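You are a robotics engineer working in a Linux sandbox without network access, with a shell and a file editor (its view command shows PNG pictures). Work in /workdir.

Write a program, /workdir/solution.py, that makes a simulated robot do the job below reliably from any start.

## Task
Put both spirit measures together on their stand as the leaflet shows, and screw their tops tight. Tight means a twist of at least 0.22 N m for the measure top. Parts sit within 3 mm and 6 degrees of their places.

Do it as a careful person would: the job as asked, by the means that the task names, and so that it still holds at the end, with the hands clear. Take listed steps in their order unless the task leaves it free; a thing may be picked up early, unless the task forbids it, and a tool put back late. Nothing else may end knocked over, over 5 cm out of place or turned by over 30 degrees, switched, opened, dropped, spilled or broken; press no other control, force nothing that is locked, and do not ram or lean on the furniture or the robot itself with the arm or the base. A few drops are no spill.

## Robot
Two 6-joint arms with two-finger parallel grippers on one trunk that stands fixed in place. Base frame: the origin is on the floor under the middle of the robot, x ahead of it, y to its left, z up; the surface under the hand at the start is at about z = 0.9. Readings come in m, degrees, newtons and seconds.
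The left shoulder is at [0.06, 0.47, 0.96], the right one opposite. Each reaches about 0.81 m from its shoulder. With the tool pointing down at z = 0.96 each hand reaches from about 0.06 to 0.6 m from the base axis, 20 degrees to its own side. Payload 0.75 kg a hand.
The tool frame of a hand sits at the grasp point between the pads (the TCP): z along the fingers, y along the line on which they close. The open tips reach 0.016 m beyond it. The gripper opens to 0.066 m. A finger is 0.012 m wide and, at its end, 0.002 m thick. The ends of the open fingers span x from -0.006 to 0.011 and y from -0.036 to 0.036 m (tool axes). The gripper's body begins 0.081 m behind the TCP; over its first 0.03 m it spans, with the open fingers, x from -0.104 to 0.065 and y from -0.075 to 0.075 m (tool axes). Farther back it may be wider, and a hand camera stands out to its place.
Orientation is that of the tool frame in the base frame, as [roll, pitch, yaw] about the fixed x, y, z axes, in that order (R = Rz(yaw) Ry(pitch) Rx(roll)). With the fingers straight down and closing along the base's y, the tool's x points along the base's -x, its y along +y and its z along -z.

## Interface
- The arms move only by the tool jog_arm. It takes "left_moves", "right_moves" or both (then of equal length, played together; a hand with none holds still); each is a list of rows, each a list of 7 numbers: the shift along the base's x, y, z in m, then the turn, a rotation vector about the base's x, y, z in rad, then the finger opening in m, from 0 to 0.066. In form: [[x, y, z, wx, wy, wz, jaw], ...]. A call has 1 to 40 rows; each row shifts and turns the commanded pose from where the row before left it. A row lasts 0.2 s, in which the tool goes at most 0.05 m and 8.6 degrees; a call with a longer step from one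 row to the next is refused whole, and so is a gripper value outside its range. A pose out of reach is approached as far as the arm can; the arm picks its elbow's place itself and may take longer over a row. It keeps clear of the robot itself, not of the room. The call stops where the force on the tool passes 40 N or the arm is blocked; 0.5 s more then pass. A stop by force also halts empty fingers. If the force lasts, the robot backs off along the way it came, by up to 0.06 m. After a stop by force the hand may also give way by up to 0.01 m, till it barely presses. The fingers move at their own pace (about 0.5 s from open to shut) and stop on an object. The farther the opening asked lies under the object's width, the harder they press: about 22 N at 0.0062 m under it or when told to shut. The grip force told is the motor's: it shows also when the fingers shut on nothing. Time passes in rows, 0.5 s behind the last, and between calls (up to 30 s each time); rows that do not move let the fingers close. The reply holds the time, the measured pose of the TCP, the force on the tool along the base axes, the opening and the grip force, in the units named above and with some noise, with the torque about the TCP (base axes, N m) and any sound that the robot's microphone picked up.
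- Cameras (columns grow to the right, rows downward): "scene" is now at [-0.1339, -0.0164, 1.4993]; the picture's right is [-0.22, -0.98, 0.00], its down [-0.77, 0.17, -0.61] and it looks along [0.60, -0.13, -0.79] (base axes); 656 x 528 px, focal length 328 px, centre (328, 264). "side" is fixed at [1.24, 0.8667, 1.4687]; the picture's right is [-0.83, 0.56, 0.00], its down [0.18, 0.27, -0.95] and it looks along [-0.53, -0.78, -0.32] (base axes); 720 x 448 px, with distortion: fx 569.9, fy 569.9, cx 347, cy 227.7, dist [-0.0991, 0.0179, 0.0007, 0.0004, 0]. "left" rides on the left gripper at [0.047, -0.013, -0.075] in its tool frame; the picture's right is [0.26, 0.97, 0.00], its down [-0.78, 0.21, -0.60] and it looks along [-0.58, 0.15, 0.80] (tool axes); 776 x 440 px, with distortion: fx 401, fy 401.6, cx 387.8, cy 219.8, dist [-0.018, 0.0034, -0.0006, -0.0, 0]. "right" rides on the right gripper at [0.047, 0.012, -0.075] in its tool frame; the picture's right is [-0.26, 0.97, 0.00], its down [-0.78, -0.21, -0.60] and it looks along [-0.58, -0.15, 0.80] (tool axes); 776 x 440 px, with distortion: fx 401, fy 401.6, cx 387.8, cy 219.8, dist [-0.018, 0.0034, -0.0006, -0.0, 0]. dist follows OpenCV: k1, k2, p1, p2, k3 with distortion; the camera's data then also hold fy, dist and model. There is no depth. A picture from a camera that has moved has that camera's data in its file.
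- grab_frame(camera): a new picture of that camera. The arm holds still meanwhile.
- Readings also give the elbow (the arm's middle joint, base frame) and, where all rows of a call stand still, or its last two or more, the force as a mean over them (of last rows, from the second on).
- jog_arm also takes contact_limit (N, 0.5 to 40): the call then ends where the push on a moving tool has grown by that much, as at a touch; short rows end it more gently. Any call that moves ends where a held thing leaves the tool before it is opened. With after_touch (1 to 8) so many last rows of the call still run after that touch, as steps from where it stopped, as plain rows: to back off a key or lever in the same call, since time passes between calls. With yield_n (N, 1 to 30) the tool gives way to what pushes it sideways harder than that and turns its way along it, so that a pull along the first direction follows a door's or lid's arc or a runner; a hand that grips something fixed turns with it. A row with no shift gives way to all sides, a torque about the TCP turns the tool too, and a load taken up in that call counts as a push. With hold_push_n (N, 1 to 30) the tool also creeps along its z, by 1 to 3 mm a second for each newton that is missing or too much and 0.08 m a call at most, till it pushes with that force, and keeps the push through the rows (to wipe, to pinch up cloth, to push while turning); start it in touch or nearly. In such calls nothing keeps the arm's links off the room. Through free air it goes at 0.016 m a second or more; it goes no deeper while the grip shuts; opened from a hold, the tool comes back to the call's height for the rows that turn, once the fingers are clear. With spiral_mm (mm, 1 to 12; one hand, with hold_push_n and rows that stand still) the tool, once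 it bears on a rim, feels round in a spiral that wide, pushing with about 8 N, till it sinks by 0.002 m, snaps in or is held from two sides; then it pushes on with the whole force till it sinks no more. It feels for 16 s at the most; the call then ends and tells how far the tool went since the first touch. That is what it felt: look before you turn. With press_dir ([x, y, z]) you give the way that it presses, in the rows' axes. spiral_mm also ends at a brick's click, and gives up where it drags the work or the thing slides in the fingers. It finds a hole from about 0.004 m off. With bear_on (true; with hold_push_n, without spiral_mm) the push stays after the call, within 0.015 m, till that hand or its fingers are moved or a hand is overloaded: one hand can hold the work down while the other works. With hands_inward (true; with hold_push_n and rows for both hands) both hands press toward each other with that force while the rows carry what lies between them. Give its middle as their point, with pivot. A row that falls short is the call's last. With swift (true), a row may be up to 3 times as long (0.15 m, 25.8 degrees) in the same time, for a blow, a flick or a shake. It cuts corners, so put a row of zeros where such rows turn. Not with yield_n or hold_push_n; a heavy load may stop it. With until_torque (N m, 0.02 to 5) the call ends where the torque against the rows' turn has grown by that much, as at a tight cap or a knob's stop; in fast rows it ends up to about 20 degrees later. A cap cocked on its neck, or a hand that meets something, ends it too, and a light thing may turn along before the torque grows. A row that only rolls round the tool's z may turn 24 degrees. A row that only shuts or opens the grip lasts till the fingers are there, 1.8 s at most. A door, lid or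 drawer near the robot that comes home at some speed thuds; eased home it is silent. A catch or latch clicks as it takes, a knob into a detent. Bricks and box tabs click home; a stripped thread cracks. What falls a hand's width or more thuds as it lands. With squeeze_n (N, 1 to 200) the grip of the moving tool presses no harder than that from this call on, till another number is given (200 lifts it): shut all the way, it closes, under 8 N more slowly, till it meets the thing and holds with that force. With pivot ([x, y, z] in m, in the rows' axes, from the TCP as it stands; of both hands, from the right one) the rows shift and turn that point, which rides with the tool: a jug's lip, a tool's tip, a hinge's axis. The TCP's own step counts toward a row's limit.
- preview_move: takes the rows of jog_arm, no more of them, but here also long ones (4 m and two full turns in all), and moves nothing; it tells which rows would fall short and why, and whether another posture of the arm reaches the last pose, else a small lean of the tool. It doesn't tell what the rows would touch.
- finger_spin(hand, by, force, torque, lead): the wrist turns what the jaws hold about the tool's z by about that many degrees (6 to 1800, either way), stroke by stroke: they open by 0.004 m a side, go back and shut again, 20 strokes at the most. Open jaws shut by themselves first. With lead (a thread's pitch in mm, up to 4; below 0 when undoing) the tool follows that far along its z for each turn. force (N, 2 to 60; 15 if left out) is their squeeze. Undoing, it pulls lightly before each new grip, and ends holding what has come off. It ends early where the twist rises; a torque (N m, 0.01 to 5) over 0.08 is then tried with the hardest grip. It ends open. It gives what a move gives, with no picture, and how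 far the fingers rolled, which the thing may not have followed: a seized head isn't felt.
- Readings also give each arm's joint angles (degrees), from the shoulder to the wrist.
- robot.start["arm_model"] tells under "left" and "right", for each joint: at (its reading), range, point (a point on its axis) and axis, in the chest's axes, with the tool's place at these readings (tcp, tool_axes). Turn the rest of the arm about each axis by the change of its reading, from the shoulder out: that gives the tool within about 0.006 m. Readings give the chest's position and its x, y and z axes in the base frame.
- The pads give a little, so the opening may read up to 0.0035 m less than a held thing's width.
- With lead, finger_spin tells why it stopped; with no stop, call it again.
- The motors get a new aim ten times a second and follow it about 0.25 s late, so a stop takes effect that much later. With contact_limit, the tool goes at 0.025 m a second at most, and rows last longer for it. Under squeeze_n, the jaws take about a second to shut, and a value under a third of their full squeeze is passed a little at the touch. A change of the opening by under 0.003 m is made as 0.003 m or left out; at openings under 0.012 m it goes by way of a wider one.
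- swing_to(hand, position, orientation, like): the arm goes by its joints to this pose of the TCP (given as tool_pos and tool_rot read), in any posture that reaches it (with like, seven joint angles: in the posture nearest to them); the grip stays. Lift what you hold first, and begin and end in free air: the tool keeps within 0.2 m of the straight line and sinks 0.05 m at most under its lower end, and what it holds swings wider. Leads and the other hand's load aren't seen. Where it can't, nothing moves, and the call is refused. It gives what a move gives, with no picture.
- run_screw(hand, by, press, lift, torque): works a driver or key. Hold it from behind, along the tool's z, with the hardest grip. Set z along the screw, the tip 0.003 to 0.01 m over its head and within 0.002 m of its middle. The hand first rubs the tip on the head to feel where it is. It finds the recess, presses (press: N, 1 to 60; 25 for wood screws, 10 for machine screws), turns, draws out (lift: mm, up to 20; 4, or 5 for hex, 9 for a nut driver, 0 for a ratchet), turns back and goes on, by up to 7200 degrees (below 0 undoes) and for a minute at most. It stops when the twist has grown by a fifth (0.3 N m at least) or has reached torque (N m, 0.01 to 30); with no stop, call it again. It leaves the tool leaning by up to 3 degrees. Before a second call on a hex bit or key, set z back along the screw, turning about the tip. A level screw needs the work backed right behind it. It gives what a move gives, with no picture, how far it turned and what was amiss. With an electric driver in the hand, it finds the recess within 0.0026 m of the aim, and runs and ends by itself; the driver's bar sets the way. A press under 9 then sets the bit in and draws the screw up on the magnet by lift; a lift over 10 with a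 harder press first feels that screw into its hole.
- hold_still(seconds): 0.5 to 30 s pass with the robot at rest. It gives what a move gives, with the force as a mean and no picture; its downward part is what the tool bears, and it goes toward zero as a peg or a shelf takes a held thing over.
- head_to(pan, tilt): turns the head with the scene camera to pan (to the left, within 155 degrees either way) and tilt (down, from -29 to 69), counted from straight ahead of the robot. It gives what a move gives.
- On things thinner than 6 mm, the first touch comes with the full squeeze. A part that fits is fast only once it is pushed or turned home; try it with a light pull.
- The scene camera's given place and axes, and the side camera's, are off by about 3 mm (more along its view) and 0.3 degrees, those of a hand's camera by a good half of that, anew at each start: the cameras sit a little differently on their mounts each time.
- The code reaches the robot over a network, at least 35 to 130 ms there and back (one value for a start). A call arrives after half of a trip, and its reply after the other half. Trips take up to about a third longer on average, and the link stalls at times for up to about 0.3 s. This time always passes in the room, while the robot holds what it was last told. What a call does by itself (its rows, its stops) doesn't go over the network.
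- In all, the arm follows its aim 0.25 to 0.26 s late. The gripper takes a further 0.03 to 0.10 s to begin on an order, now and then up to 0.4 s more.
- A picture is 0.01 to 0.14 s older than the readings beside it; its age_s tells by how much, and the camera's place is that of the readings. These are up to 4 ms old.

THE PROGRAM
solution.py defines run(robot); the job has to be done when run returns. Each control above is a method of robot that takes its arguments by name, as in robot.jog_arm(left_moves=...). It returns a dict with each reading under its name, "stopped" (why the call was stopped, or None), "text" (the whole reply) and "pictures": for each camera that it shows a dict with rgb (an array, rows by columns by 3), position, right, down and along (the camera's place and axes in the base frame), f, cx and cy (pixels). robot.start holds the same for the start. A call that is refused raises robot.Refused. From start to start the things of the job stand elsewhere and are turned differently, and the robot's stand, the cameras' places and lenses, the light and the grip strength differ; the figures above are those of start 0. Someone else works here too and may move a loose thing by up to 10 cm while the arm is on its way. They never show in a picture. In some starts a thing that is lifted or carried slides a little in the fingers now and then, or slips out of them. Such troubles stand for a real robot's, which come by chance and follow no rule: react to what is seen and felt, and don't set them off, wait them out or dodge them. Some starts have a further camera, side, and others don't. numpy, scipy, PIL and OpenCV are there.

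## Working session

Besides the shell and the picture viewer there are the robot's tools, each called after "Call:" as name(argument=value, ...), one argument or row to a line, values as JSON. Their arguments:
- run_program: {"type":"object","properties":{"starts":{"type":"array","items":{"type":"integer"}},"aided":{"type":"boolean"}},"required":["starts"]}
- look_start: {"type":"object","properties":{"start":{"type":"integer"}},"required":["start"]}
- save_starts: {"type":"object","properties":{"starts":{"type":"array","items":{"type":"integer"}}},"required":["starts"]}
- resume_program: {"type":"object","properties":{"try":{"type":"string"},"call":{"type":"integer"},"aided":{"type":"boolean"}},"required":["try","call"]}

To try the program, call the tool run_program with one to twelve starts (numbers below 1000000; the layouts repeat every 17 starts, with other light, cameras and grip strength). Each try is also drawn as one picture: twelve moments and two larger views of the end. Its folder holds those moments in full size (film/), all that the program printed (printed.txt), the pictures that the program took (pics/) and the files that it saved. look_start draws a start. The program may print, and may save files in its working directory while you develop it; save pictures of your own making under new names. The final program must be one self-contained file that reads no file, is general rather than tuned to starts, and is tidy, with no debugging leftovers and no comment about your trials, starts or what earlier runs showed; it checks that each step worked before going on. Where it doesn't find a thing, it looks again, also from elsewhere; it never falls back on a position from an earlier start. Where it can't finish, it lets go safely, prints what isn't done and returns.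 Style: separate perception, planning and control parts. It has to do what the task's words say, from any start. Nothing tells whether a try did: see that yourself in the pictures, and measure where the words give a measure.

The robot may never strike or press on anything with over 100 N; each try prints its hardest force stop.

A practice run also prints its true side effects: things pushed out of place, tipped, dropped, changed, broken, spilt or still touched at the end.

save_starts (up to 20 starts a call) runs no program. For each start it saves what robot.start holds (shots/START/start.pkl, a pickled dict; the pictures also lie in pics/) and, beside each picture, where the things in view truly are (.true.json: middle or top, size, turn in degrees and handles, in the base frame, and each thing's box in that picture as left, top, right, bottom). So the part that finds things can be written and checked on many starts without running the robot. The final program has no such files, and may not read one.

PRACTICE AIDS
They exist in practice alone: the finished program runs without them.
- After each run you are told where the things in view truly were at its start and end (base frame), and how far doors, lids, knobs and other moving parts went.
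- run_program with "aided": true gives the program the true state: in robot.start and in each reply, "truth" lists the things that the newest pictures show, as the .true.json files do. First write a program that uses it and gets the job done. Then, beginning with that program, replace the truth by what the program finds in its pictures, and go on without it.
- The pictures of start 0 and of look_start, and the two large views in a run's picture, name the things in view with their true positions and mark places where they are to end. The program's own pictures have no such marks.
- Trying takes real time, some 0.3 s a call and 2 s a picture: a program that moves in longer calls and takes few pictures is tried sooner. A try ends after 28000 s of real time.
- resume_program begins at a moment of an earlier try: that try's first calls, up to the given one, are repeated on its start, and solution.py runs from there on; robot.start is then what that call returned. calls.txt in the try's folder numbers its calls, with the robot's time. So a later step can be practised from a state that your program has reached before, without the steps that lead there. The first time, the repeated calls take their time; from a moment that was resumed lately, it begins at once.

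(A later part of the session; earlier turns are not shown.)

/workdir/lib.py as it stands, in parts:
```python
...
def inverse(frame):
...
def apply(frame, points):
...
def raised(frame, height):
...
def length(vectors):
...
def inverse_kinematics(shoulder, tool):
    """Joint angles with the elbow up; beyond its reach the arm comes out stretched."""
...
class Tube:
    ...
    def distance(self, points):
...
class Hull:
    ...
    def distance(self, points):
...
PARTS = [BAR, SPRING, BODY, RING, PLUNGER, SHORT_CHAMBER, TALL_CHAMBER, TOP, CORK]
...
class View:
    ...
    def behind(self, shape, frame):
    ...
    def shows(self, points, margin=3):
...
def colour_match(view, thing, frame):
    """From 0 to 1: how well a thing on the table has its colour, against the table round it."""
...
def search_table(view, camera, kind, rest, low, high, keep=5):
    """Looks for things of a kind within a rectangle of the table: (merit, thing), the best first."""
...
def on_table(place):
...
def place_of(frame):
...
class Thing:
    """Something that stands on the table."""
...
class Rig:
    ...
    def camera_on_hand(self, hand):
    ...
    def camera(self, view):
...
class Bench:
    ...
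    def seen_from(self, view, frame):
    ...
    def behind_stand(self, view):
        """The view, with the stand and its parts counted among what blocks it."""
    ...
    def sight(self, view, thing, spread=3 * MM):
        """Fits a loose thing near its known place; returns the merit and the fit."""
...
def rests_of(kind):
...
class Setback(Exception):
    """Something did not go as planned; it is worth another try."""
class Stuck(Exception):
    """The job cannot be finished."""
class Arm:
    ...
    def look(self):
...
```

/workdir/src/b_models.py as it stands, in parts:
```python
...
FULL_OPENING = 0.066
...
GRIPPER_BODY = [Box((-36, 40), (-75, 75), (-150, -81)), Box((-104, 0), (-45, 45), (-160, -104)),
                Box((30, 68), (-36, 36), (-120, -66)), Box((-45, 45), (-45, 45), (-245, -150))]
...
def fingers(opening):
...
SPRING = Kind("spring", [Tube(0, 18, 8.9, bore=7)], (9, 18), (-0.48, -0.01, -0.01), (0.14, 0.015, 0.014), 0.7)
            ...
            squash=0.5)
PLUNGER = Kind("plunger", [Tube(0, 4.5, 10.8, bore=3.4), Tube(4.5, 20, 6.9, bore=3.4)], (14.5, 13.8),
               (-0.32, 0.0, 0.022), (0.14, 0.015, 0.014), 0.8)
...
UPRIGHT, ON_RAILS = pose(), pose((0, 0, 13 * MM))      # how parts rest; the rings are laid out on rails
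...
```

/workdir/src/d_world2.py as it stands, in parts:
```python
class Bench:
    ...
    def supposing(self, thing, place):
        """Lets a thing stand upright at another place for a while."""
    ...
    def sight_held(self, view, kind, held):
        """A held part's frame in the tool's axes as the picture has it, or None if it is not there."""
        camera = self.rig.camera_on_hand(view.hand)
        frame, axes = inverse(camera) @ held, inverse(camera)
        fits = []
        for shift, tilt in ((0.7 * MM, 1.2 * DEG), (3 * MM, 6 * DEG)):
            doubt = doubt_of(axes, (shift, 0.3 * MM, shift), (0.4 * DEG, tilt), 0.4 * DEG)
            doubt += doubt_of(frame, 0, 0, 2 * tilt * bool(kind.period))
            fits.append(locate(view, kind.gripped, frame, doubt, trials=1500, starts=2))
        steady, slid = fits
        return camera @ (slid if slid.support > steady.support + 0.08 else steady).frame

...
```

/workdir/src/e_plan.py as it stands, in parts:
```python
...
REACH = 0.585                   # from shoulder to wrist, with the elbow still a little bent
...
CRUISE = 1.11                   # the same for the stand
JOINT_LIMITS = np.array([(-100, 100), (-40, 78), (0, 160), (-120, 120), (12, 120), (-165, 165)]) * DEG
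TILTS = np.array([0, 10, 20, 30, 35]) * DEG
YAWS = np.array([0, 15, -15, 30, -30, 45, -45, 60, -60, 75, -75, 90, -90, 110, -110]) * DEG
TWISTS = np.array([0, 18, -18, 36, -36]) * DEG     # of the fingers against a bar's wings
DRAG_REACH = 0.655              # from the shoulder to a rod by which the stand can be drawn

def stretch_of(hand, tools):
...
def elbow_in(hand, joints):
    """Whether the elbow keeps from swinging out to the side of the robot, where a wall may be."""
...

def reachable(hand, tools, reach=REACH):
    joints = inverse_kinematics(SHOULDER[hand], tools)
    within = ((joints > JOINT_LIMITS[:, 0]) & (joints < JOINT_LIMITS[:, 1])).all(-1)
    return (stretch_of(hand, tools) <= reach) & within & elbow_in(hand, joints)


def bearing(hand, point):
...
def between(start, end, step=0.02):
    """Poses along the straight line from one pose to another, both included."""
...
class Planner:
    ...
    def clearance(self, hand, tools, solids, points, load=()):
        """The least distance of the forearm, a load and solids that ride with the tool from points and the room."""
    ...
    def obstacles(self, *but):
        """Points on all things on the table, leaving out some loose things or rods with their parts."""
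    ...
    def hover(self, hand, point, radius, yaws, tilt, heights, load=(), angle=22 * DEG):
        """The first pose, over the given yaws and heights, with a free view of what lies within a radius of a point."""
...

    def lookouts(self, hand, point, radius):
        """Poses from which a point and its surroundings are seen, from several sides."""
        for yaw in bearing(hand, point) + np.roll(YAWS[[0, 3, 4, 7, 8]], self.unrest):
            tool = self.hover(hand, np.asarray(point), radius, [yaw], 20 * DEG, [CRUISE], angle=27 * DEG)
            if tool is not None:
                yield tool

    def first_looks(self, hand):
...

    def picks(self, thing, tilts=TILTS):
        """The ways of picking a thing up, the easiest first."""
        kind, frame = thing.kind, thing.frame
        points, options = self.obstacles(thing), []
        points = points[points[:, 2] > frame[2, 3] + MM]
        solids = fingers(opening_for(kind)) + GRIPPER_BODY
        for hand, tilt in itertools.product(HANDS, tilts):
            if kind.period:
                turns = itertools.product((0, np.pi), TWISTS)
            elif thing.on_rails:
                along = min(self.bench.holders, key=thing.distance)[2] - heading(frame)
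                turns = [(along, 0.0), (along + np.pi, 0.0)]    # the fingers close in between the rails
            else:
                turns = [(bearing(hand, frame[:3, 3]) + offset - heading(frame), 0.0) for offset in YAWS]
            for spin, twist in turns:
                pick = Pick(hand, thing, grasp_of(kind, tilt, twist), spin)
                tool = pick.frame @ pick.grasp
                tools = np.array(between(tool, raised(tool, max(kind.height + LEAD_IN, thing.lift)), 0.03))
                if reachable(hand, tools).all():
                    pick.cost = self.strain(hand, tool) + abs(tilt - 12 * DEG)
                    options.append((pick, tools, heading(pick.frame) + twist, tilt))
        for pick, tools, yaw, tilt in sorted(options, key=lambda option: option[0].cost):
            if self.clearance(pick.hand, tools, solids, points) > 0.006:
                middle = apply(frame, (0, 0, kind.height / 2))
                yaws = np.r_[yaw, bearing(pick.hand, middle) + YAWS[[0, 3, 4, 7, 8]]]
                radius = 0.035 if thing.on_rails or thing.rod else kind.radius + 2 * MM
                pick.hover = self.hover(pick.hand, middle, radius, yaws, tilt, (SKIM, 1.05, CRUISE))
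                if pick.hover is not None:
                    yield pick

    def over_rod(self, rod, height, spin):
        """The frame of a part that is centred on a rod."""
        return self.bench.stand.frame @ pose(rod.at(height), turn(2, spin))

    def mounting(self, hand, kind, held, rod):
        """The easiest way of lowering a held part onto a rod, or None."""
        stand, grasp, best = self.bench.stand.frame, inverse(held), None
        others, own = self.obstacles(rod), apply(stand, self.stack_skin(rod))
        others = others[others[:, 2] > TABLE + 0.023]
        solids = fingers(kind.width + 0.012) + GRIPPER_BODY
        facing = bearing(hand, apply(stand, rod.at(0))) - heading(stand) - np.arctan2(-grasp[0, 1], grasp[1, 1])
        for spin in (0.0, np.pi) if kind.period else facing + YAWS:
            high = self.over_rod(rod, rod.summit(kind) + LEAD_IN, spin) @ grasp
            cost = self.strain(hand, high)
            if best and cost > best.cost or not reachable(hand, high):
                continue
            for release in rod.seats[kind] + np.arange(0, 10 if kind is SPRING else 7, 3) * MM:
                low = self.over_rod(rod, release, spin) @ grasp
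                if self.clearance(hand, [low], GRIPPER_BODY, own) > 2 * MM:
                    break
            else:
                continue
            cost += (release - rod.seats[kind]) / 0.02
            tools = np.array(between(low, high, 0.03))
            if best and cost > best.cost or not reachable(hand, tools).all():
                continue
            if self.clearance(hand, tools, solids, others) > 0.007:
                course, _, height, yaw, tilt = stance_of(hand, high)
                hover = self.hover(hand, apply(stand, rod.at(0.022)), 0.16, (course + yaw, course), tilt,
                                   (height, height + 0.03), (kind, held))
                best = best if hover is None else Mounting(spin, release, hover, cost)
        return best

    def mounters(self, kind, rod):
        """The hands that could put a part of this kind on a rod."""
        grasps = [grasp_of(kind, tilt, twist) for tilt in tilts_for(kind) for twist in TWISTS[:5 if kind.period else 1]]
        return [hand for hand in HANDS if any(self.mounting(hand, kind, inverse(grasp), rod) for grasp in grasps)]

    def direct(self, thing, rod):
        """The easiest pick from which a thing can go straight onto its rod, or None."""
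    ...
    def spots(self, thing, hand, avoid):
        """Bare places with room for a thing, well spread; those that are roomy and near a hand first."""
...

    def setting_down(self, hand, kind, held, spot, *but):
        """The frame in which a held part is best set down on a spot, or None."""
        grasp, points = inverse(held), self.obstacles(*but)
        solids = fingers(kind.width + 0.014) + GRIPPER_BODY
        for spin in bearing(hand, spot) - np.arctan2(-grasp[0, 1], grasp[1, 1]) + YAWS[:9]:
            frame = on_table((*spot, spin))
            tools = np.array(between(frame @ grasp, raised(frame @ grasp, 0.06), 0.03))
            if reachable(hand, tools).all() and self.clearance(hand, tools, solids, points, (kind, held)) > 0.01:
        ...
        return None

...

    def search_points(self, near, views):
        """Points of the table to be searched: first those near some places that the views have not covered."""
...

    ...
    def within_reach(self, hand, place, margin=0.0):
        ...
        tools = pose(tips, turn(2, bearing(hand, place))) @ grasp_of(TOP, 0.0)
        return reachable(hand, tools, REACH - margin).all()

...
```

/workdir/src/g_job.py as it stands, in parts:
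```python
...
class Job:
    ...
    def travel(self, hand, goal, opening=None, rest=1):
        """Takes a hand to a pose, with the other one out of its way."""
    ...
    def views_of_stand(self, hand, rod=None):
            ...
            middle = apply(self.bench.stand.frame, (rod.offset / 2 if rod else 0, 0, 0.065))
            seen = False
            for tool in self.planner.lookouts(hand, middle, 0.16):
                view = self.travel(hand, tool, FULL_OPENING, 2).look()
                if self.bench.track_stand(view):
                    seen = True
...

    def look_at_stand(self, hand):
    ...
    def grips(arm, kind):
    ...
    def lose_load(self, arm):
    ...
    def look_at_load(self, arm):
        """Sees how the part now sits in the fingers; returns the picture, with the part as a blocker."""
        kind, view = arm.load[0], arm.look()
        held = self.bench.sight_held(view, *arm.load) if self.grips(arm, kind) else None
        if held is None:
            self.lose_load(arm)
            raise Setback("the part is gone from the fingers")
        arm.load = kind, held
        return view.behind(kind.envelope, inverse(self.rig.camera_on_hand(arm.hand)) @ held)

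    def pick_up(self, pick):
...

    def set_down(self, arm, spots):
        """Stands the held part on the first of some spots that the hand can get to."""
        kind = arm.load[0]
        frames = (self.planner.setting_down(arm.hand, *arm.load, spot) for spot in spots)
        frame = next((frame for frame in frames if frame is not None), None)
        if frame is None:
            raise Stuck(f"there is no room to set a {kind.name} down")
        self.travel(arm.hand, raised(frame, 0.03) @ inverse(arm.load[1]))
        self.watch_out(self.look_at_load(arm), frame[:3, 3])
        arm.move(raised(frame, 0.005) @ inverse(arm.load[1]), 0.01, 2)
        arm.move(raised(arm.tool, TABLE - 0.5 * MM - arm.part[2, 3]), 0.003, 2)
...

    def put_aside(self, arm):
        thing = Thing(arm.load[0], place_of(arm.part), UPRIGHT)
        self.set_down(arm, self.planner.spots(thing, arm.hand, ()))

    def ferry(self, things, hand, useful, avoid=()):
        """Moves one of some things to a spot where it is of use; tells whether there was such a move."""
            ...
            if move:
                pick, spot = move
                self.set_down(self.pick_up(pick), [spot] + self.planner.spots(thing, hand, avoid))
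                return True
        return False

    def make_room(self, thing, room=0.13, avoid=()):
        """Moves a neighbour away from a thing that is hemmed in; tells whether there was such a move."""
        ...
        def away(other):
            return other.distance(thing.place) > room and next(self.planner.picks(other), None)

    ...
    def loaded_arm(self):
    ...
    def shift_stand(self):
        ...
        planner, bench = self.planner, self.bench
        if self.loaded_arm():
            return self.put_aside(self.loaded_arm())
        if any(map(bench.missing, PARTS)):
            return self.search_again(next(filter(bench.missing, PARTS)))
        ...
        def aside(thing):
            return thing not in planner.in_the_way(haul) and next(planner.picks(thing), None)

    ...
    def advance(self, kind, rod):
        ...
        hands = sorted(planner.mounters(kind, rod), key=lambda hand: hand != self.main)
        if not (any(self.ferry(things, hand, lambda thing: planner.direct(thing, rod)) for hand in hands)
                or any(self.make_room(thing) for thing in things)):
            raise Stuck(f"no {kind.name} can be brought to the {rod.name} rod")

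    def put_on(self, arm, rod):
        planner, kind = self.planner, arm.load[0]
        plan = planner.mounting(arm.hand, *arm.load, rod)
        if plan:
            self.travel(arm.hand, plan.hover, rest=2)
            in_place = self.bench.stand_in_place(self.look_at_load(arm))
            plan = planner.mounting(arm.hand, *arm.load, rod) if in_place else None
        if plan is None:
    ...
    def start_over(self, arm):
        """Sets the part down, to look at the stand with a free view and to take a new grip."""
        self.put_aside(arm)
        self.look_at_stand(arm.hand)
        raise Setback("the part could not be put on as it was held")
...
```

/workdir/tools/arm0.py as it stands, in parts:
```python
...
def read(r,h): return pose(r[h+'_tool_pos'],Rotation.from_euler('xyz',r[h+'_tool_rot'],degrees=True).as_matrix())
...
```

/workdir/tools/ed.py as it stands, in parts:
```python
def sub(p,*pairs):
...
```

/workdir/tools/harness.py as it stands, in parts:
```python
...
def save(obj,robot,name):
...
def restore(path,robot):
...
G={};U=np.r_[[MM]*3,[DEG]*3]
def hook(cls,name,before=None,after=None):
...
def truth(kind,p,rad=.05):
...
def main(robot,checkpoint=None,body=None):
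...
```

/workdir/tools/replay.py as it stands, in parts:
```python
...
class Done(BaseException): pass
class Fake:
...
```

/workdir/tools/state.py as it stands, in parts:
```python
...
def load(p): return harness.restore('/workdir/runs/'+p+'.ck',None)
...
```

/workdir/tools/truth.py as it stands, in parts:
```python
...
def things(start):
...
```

View /tmp/m2.png

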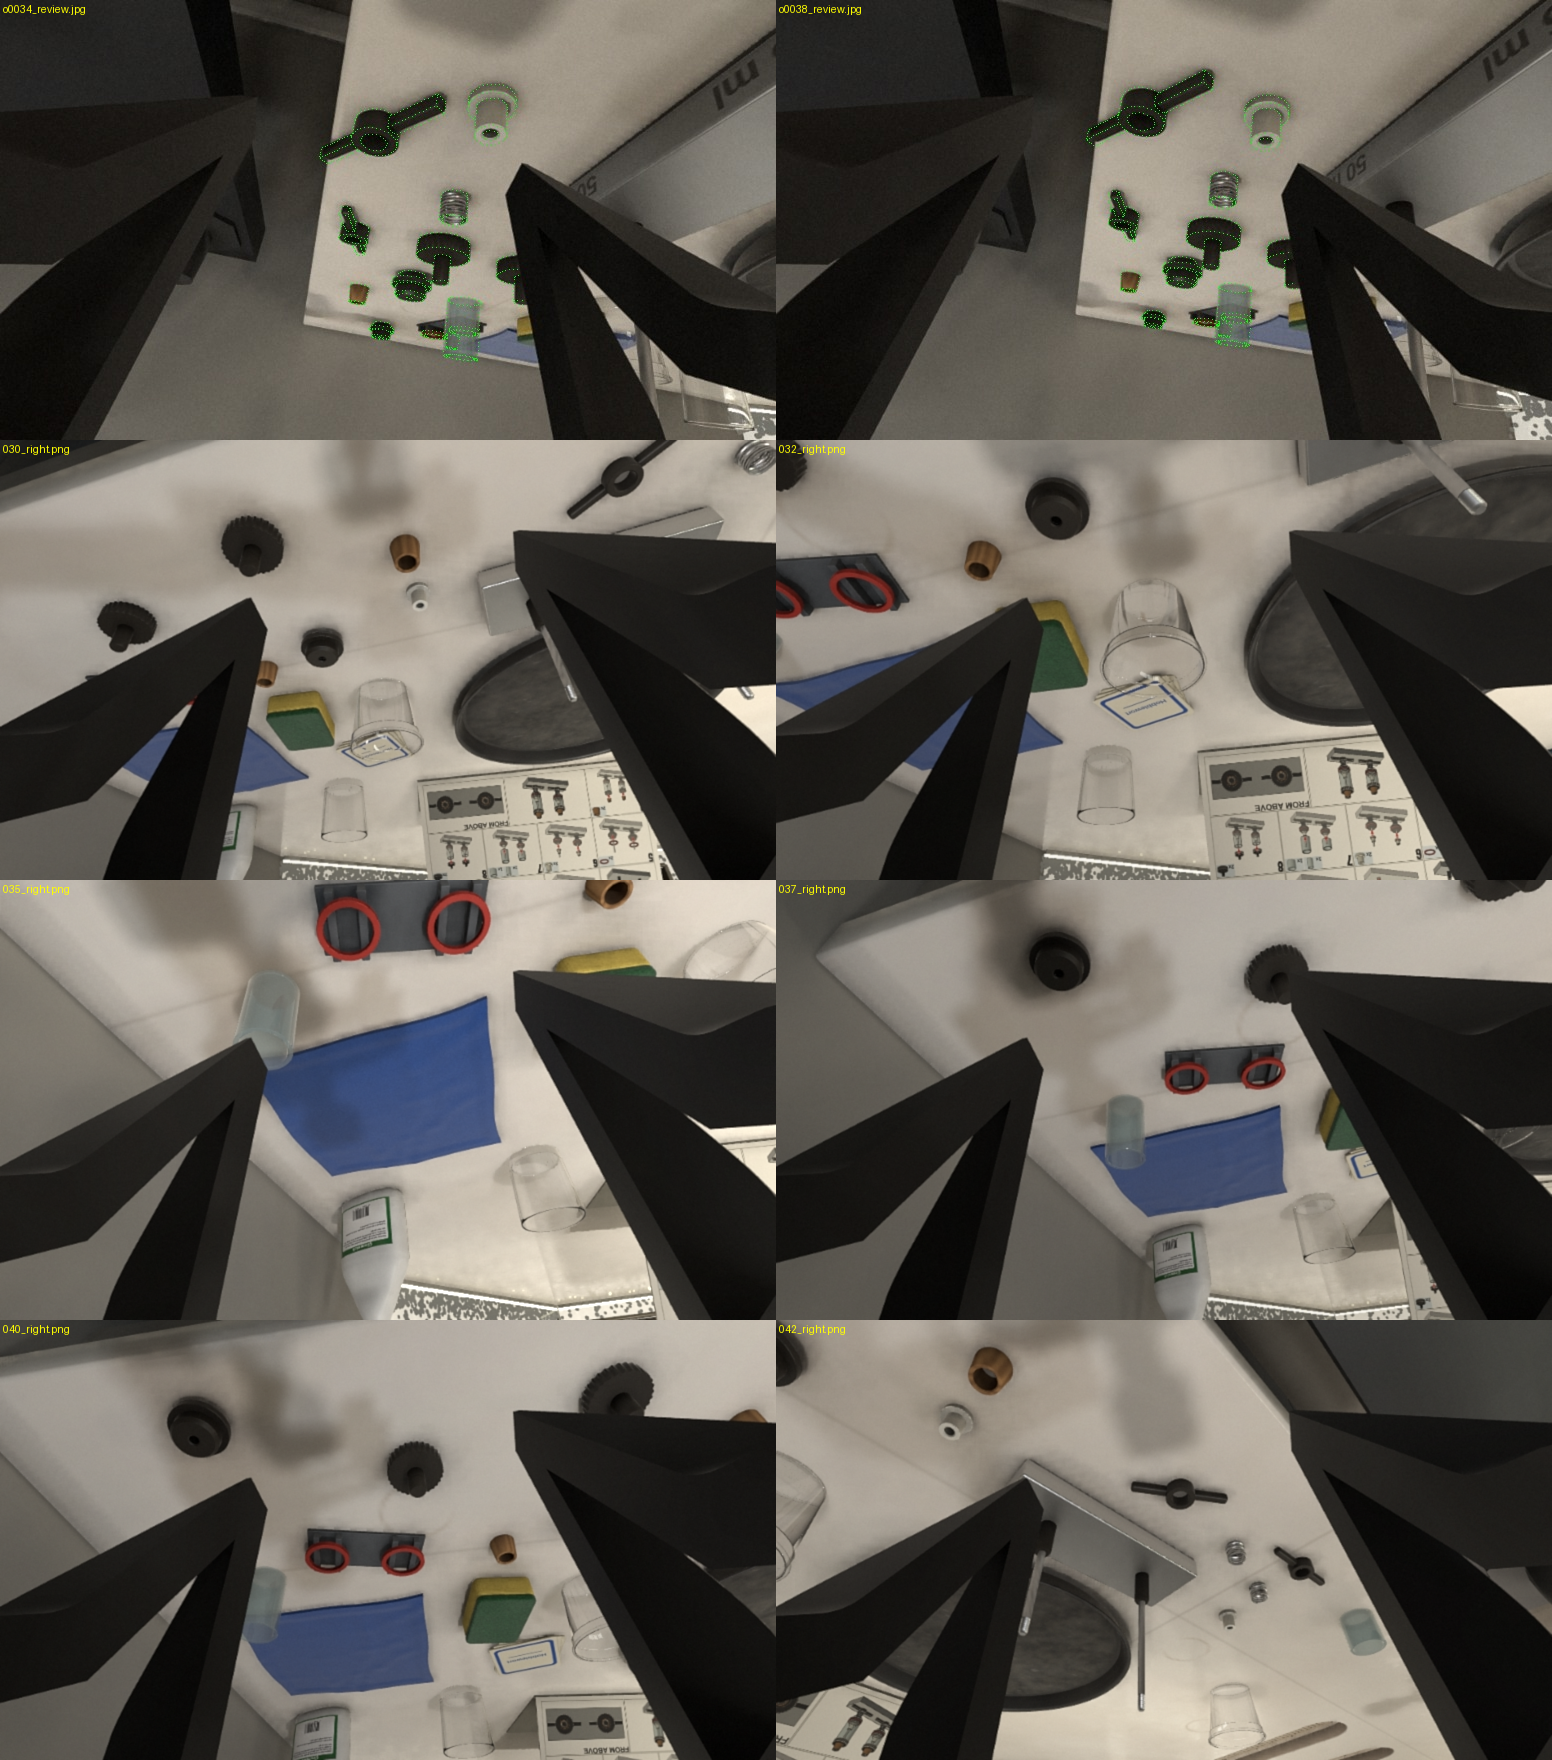

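```bash
cd /workdir; cat > tools/collect_survey.py <<'E'
import sys,os,pickle,glob; sys.path[:0]=['/workdir','/workdir/tools']
os.environ['OMP_NUM_THREADS']=os.environ['OPENBLAS_NUM_THREADS']='1'
import harness,lib
lib.cv2.setNumThreads(1)
from replay import Fake,Done
d=os.path.abspath(sys.argv[1]);name=os.path.basename(d)
os.makedirs('/tmp/sv/'+name,exist_ok=True);os.chdir('/tmp/sv/'+name)
f=Fake(d,10**6)
def stop(b,views,*a):
    harness.save((b,views,a,f.start.get('truth')),harness.G['robot'],'/tmp/sv/'+name);raise Done()
harness.hook(lib.Bench,'discover',stop)
try: harness.main(f)
except Done as e: print(name,e)
os.remove('rec.pkl')
E
time (ls -d runs/029_* runs/028_* | xargs -P2 -n1 python3 tools/collect_survey.py 2>&1 | tr '\n' ' '); cat tools/truth.py
```

```text
028_start102  028_start103  028_start104  028_start105  028_start106  028_start107  028_start108  028_start109  028_start110  028_start111  028_start112  028_start113  029_start120  029_start121  029_start123  029_start122  029_start124  029_start125  029_start126  029_start127  029_start129  029_start128  029_start130  029_start131  import json,glob,sys
def things(start):
    out={}
    for f in sorted(glob.glob(f'/workdir/shots/{start}/pics/*.true.json')):
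        for t in json.load(open(f))['things']:
            out[(t['name'],tuple(t['centre']))]=t
    return sorted(out.values(),key=lambda t:t['name'])
if __name__=='__main__':
    for s in range(17):
        T=things(s)
        print(s,len(T),' | '.join(f"{t['name'].split()[-1][:4]} {t['centre'][0]:.2f},{t['centre'][1]:.2f}"+(f" yaw{t['yaw']:.0f} z{t['foot_top_z'][0]}" if 'stand' in t['name'] else '')+(f" T{t['tilt']}" if t['tilt'] else '') for t in T))
real	4m22.222s
user	4m58.944s
sys	0m4.977s
```

```bash
cd /workdir; cat > /tmp/t2.py <<'E'
import sys,glob,os,pickle; sys.path[:0]=['/workdir','/workdir/tools']
os.environ['OMP_NUM_THREADS']=os.environ['OPENBLAS_NUM_THREADS']='1'
import harness; from lib import *; import lib,truth
cv2.setNumThreads(1)
f=sys.argv[1];b,views,(low,high),tr=harness.restore(f,None);s=int(f.split('start')[1][:-3]);T=truth.things(s%17)
views=[b.behind_stand(v) for v in views];out=[]
finds=[find for view in views for kind in PARTS for rest in rests_of(kind) for find in search_table(view,b.rig.camera(view),kind,rest,low,high) if find[0]>0.45]
looks={}
for _,thing in sorted(finds,key=lambda find:-find[0]):
    if not any(o.kind is thing.kind and o.rest is thing.rest and o.distance(thing.place)<0.012 for o in looks): looks[thing]=[]
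for view,thing in itertools.product(views,looks):
    frame=b.seen_from(view,thing.frame)
    if length(frame[:3,3])<0.55 and view.shows(apply(frame,thing.kind.skin)).mean()>0.6:
        m,fit=b.sight(view,thing);looks[thing].append((fit.support/thing.kind.contrast,colour_match(view,thing,fit.frame),fit.share,length(fit.frame[:3,3])))
for t,L in looks.items():
    d=min([t.distance(np.array(u['centre'])) for u in T if u['name']==t.kind.name]+[1])
    out.append((s,t.kind.name,t.on_rails,t.place,d,L))
pickle.dump(out,open(f[:-3]+'.cand','wb'))
E
time (ls /tmp/sv/*.ck | xargs -P2 -n1 python3 /tmp/t2.py); cat > /tmp/t3.py <<'E'
import glob,pickle,numpy as np
C=sum((pickle.load(open(f,'rb')) for f in sorted(glob.glob('/tmp/sv/*.cand'))),[])
def rate(L):
    w=[sh*.3/d for _,_,sh,d in L];return np.average([a*c for a,c,_,_ in L]+[.4],weights=w+[.25]),sum(w)
for s,k,r,p,d,L in C:
    ra,w=rate(L);true=d<.015 and (r or k!='seal ring')
    if (true and ra<.72) or (not true and ra>.55): print(s,k,'T' if true else 'FALSE',(p[:2]*1000).round(),f'd{d*1000:.0f} r{ra:.2f} w{w:.1f}',' '.join(f'{a:.2f}/{c:.1f}@{d:.2f}' for a,c,sh,d in L))
from collections import Counter
print(Counter(s for s,k,r,p,d,L in C if d<.015 and (r or k!='seal ring')))
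E
python3 /tmp/t3.py
```

```text
Still running in the background as job /tmp/bash_jobs.1000/a10d912c3b8f (pid 6922).
```

```bash
cd /workdir; python3 - <<'E'
import sys; sys.path.insert(0,'tools')
from ed import sub
sub('src/b_models.py',("(14.5, 13.8)","(16, 13.8)"))
sub('src/e_plan.py',
("""DRAG_REACH = 0.655 ""","""SLACK = 3 * MM                  # by how much margins may shrink once a part is in the fingers
DRAG_REACH = 0.655 """),
("""def reachable(hand, tools, reach=REACH):
    joints = inverse_kinematics(SHOULDER[hand], tools)
    within = ((joints > JOINT_LIMITS[:, 0]) & (joints < JOINT_LIMITS[:, 1])).all(-1)
    return (stretch_of(hand, tools) <= reach) & within & elbow_in(hand, joints)
""","""def reachable(hand, tools, slack=0.0):
    joints, give = inverse_kinematics(SHOULDER[hand], tools), 15 * max(slack, 0)
    within = ((joints > JOINT_LIMITS[:, 0] - give) & (joints < JOINT_LIMITS[:, 1] + give)).all(-1)
    return (stretch_of(hand, tools) <= REACH + 2 * slack) & within & elbow_in(hand, joints)
"""),
("reachable(hand, tools, REACH - margin)","reachable(hand, tools, -margin / 2)"),
("def picks(self, thing, tilts=TILTS):","def picks(self, thing, tilts=TILTS, hands=HANDS):"),
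("for hand, tilt in itertools.product(HANDS, tilts):","for hand, tilt in itertools.product(hands, tilts):"),
("    def over_rod(self","""    def can_pick(self, thing, hands=HANDS):
        return next(self.picks(thing, hands=hands), None) is not None

    def over_rod(self"""),
("def mounting(self, hand, kind, held, rod):","def mounting(self, hand, kind, held, rod, slack=0.0):"),
("or not reachable(hand, high):","or not reachable(hand, high, slack):"),
("np.arange(0, 10 if kind is SPRING else 7, 3) * MM:","np.arange(0, (10 if kind is SPRING else 7) * MM + slack, 3 * MM):"),
("if best and cost > best.cost or not reachable(hand, tools).all():","if best and cost > best.cost or not reachable(hand, tools, slack).all():"),
("solids, others) > 0.007:","solids, others) > 0.007 - slack:"),
("""    def mounters(self""","""    def mounting_as_held(self, hand, kind, held, rod):
        return self.mounting(hand, kind, held, rod) or self.mounting(hand, kind, held, rod, SLACK)

    def mounters(self"""),
)
s=open('src/e_plan.py').read()
a=s.index("    def setting_down(self");b=s.index("    def search_points(self")
s=s[:a]+'''    def can_set_down(self, hand, kind, held, frame, points, slack=0.0):
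        tool, solids = frame @ inverse(held), fingers(kind.width + 0.014) + GRIPPER_BODY
        tools = np.array(between(tool, raised(tool, 0.06), 0.03))
        return (reachable(hand, tools, slack).all()
                and self.clearance(hand, tools, solids, points, (kind, held)) > 0.01 - slack)

    def settings_down(self, hand, kind, held, spot, points):
        """The frames in which a held part can be set down on a spot, the easiest first."""
        grasp = inverse(held)
        for spin in bearing(hand, spot) - np.arctan2(-grasp[0, 1], grasp[1, 1]) + YAWS[[0, 3, 4, 7, 8]]:
            if self.can_set_down(hand, kind, held, on_table((*spot, spin)), points):
                yield on_table((*spot, spin))

    def setting_down(self, hand, kind, held, wanted=None):
        """The wanted frame if a held part can be set down in it, or else some other one, or None."""
        points = self.obstacles()
        if wanted is not None and self.can_set_down(hand, kind, held, wanted, points, SLACK):
            return wanted
        thing = Thing(kind, self.bench.stand.place if wanted is None else place_of(wanted), UPRIGHT)
        return next((frame for spot in self.spots(thing, hand, ())
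                     for frame in self.settings_down(hand, kind, held, spot, points)), None)

    def ferry(self, thing, hand, useful, avoid=()):
        """A pick, and a frame towards a hand in which the thing is of use; None if there are none."""
        picks, points, kind = {}, self.obstacles(thing), thing.kind
        for pick in self.picks(thing):
            picks.setdefault((pick.hand, round(pick.grasp[2, 2], 2)), pick)

        def moves(spot):
            return ((pick, frame) for pick in picks.values()
                    for frame in self.settings_down(pick.hand, kind, inverse(pick.grasp), spot, points))

        options = (move for spot in self.spots(thing, hand, avoid)
                   for move in itertools.islice(moves(spot), 5 if kind.period else 1))
        for pick, frame in itertools.islice(options, 100 if kind.period else 30):
            with self.bench.supposing(thing, place_of(frame)):
                if useful(thing):
                    return pick, frame
        return None

'''+s[b:]
open('src/e_plan.py','w').write(s)
sub('src/g_job.py',
('''    def set_down(self, arm, spots):
        """Stands the held part on the first of some spots that the hand can get to."""
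        kind = arm.load[0]
        frames = (self.planner.setting_down(arm.hand, *arm.load, spot) for spot in spots)
        frame = next((frame for frame in frames if frame is not None), None)
''','''    def set_down(self, arm, wanted=None):
        """Stands the held part on the table, in the wanted frame if that can be done."""
        kind, frame = arm.load[0], self.planner.setting_down(arm.hand, *arm.load, wanted)
'''),
('''    def put_aside(self, arm):
        thing = Thing(arm.load[0], place_of(arm.part), UPRIGHT)
        self.set_down(arm, self.planner.spots(thing, arm.hand, ()))

''',''),
('''                pick, spot = move
                self.set_down(self.pick_up(pick), [spot] + self.planner.spots(thing, hand, avoid))
''','''                pick, frame = move
                self.set_down(self.pick_up(pick), frame)
'''),
("room and next(self.planner.picks(other), None)","room and self.planner.can_pick(other)"),
("""            return self.put_aside(self.loaded_arm())
        if any(map""","""            return self.set_down(self.loaded_arm())
        if any(map"""),
("and next(planner.picks(thing), None)","and planner.can_pick(thing)"),
("""        if self.loaded_arm():
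            return self.put_on(self.loaded_arm(), rod)
""","""        arm = self.loaded_arm()
        if arm:
            return self.put_on(arm, rod) if arm.load[0] is kind else self.set_down(arm)
"""),
("""        if not (any(self.ferry(things, hand, lambda thing: planner.direct(thing, rod)) for hand in hands)
                or any(self.make_room(thing) for thing in things)):
            raise Stuck(f"no {kind.name} can be brought to the {rod.name} rod")
""","""        if not (any(self.ferry(things, hand, lambda thing: planner.direct(thing, rod)) for hand in hands)
                or any(self.hand_over(things, hand) for hand in hands)
                or any(self.make_room(thing) for thing in things)):
            raise Stuck(f"no {kind.name} can be brought to the {rod.name} rod")
"""),
("""    def make_room(self""","""    def hand_over(self, things, hand):
        \"\"\"Brings one of some things within a hand's reach; tells whether there was such a move.\"\"\"
        def handy(thing):
            return self.planner.can_pick(thing, [hand])

        return self.ferry([thing for thing in things if not handy(thing)], hand, handy)

    def make_room(self"""),
("""        plan = planner.mounting(arm.hand, *arm.load, rod)
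        if plan:""","""        plan = planner.mounting_as_held(arm.hand, *arm.load, rod)
        if plan:"""),
("plan = planner.mounting(arm.hand, *arm.load, rod) if in_place","plan = planner.mounting_as_held(arm.hand, *arm.load, rod) if in_place"),
("""        self.put_aside(arm)
        self.look_at_stand(arm.hand)""","""        self.set_down(arm)
        self.look_at_stand(arm.hand)"""),
("self.put_aside(self.loaded_arm())\n                for","self.set_down(self.loaded_arm())\n                for"),
("""        kind, view = arm.load[0], arm.look()
        held = self.bench.sight_held(view, *arm.load) if self.grips(arm, kind) else None
        if held is None:
            self.lose_load(arm)
            raise Setback("the part is gone from the fingers")
        arm.load = kind, held
        return view.behind(kind.envelope, inverse(self.rig.camera_on_hand(arm.hand)) @ held)
""","""        kind = arm.load[0]
        if not self.grips(arm, kind):
            self.lose_load(arm)
            raise Setback("the part is gone from the fingers")
        view = arm.look()
        arm.load = kind, self.bench.sight_held(view, *arm.load)
        return view.behind(kind.envelope, inverse(self.rig.camera_on_hand(arm.hand)) @ arm.load[1])
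"""),
("""            seen = False
            for tool in self.planner.lookouts(hand, middle, 0.16):
                view = self.travel(hand, tool, FULL_OPENING, 2).look()
""","""            seen = False
            for lookout in self.planner.lookouts(middle, 0.16, hand):
                view = self.travel(*lookout, FULL_OPENING, 2).look()
"""),
)
sub('src/d_world2.py',("as the picture has it, or None if it is not there.","as the picture has it."))
sub('src/e_plan.py',('''    def lookouts(self, hand, point, radius):
        """Poses from which a point and its surroundings are seen, from several sides."""
        for yaw in bearing(hand, point) + np.roll(YAWS[[0, 3, 4, 7, 8]], self.unrest):
            tool = self.hover(hand, np.asarray(point), radius, [yaw], 20 * DEG, [CRUISE], angle=27 * DEG)
            if tool is not None:
                yield tool
''','''    def lookouts(self, point, radius, hand=None):
        """Hands and their poses from which a point and its surroundings are seen, from several sides."""
        hands = sorted(HANDS, key=lambda other: length(point - SHOULDER[other]) - (other == hand))
        for hand, yaw in itertools.product(hands, np.roll(YAWS[[0, 3, 4, 7, 8]], self.unrest)):
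            tool = self.hover(hand, point, radius, [bearing(hand, point) + yaw], 20 * DEG, [CRUISE], angle=27 * DEG)
            if tool is not None:
                yield hand, tool
'''))
E
cat /tmp/bash_jobs.1000/a10d912c3b8f/stdout; ls /tmp/sv/*.cand | wc -l
```

```text
21
```

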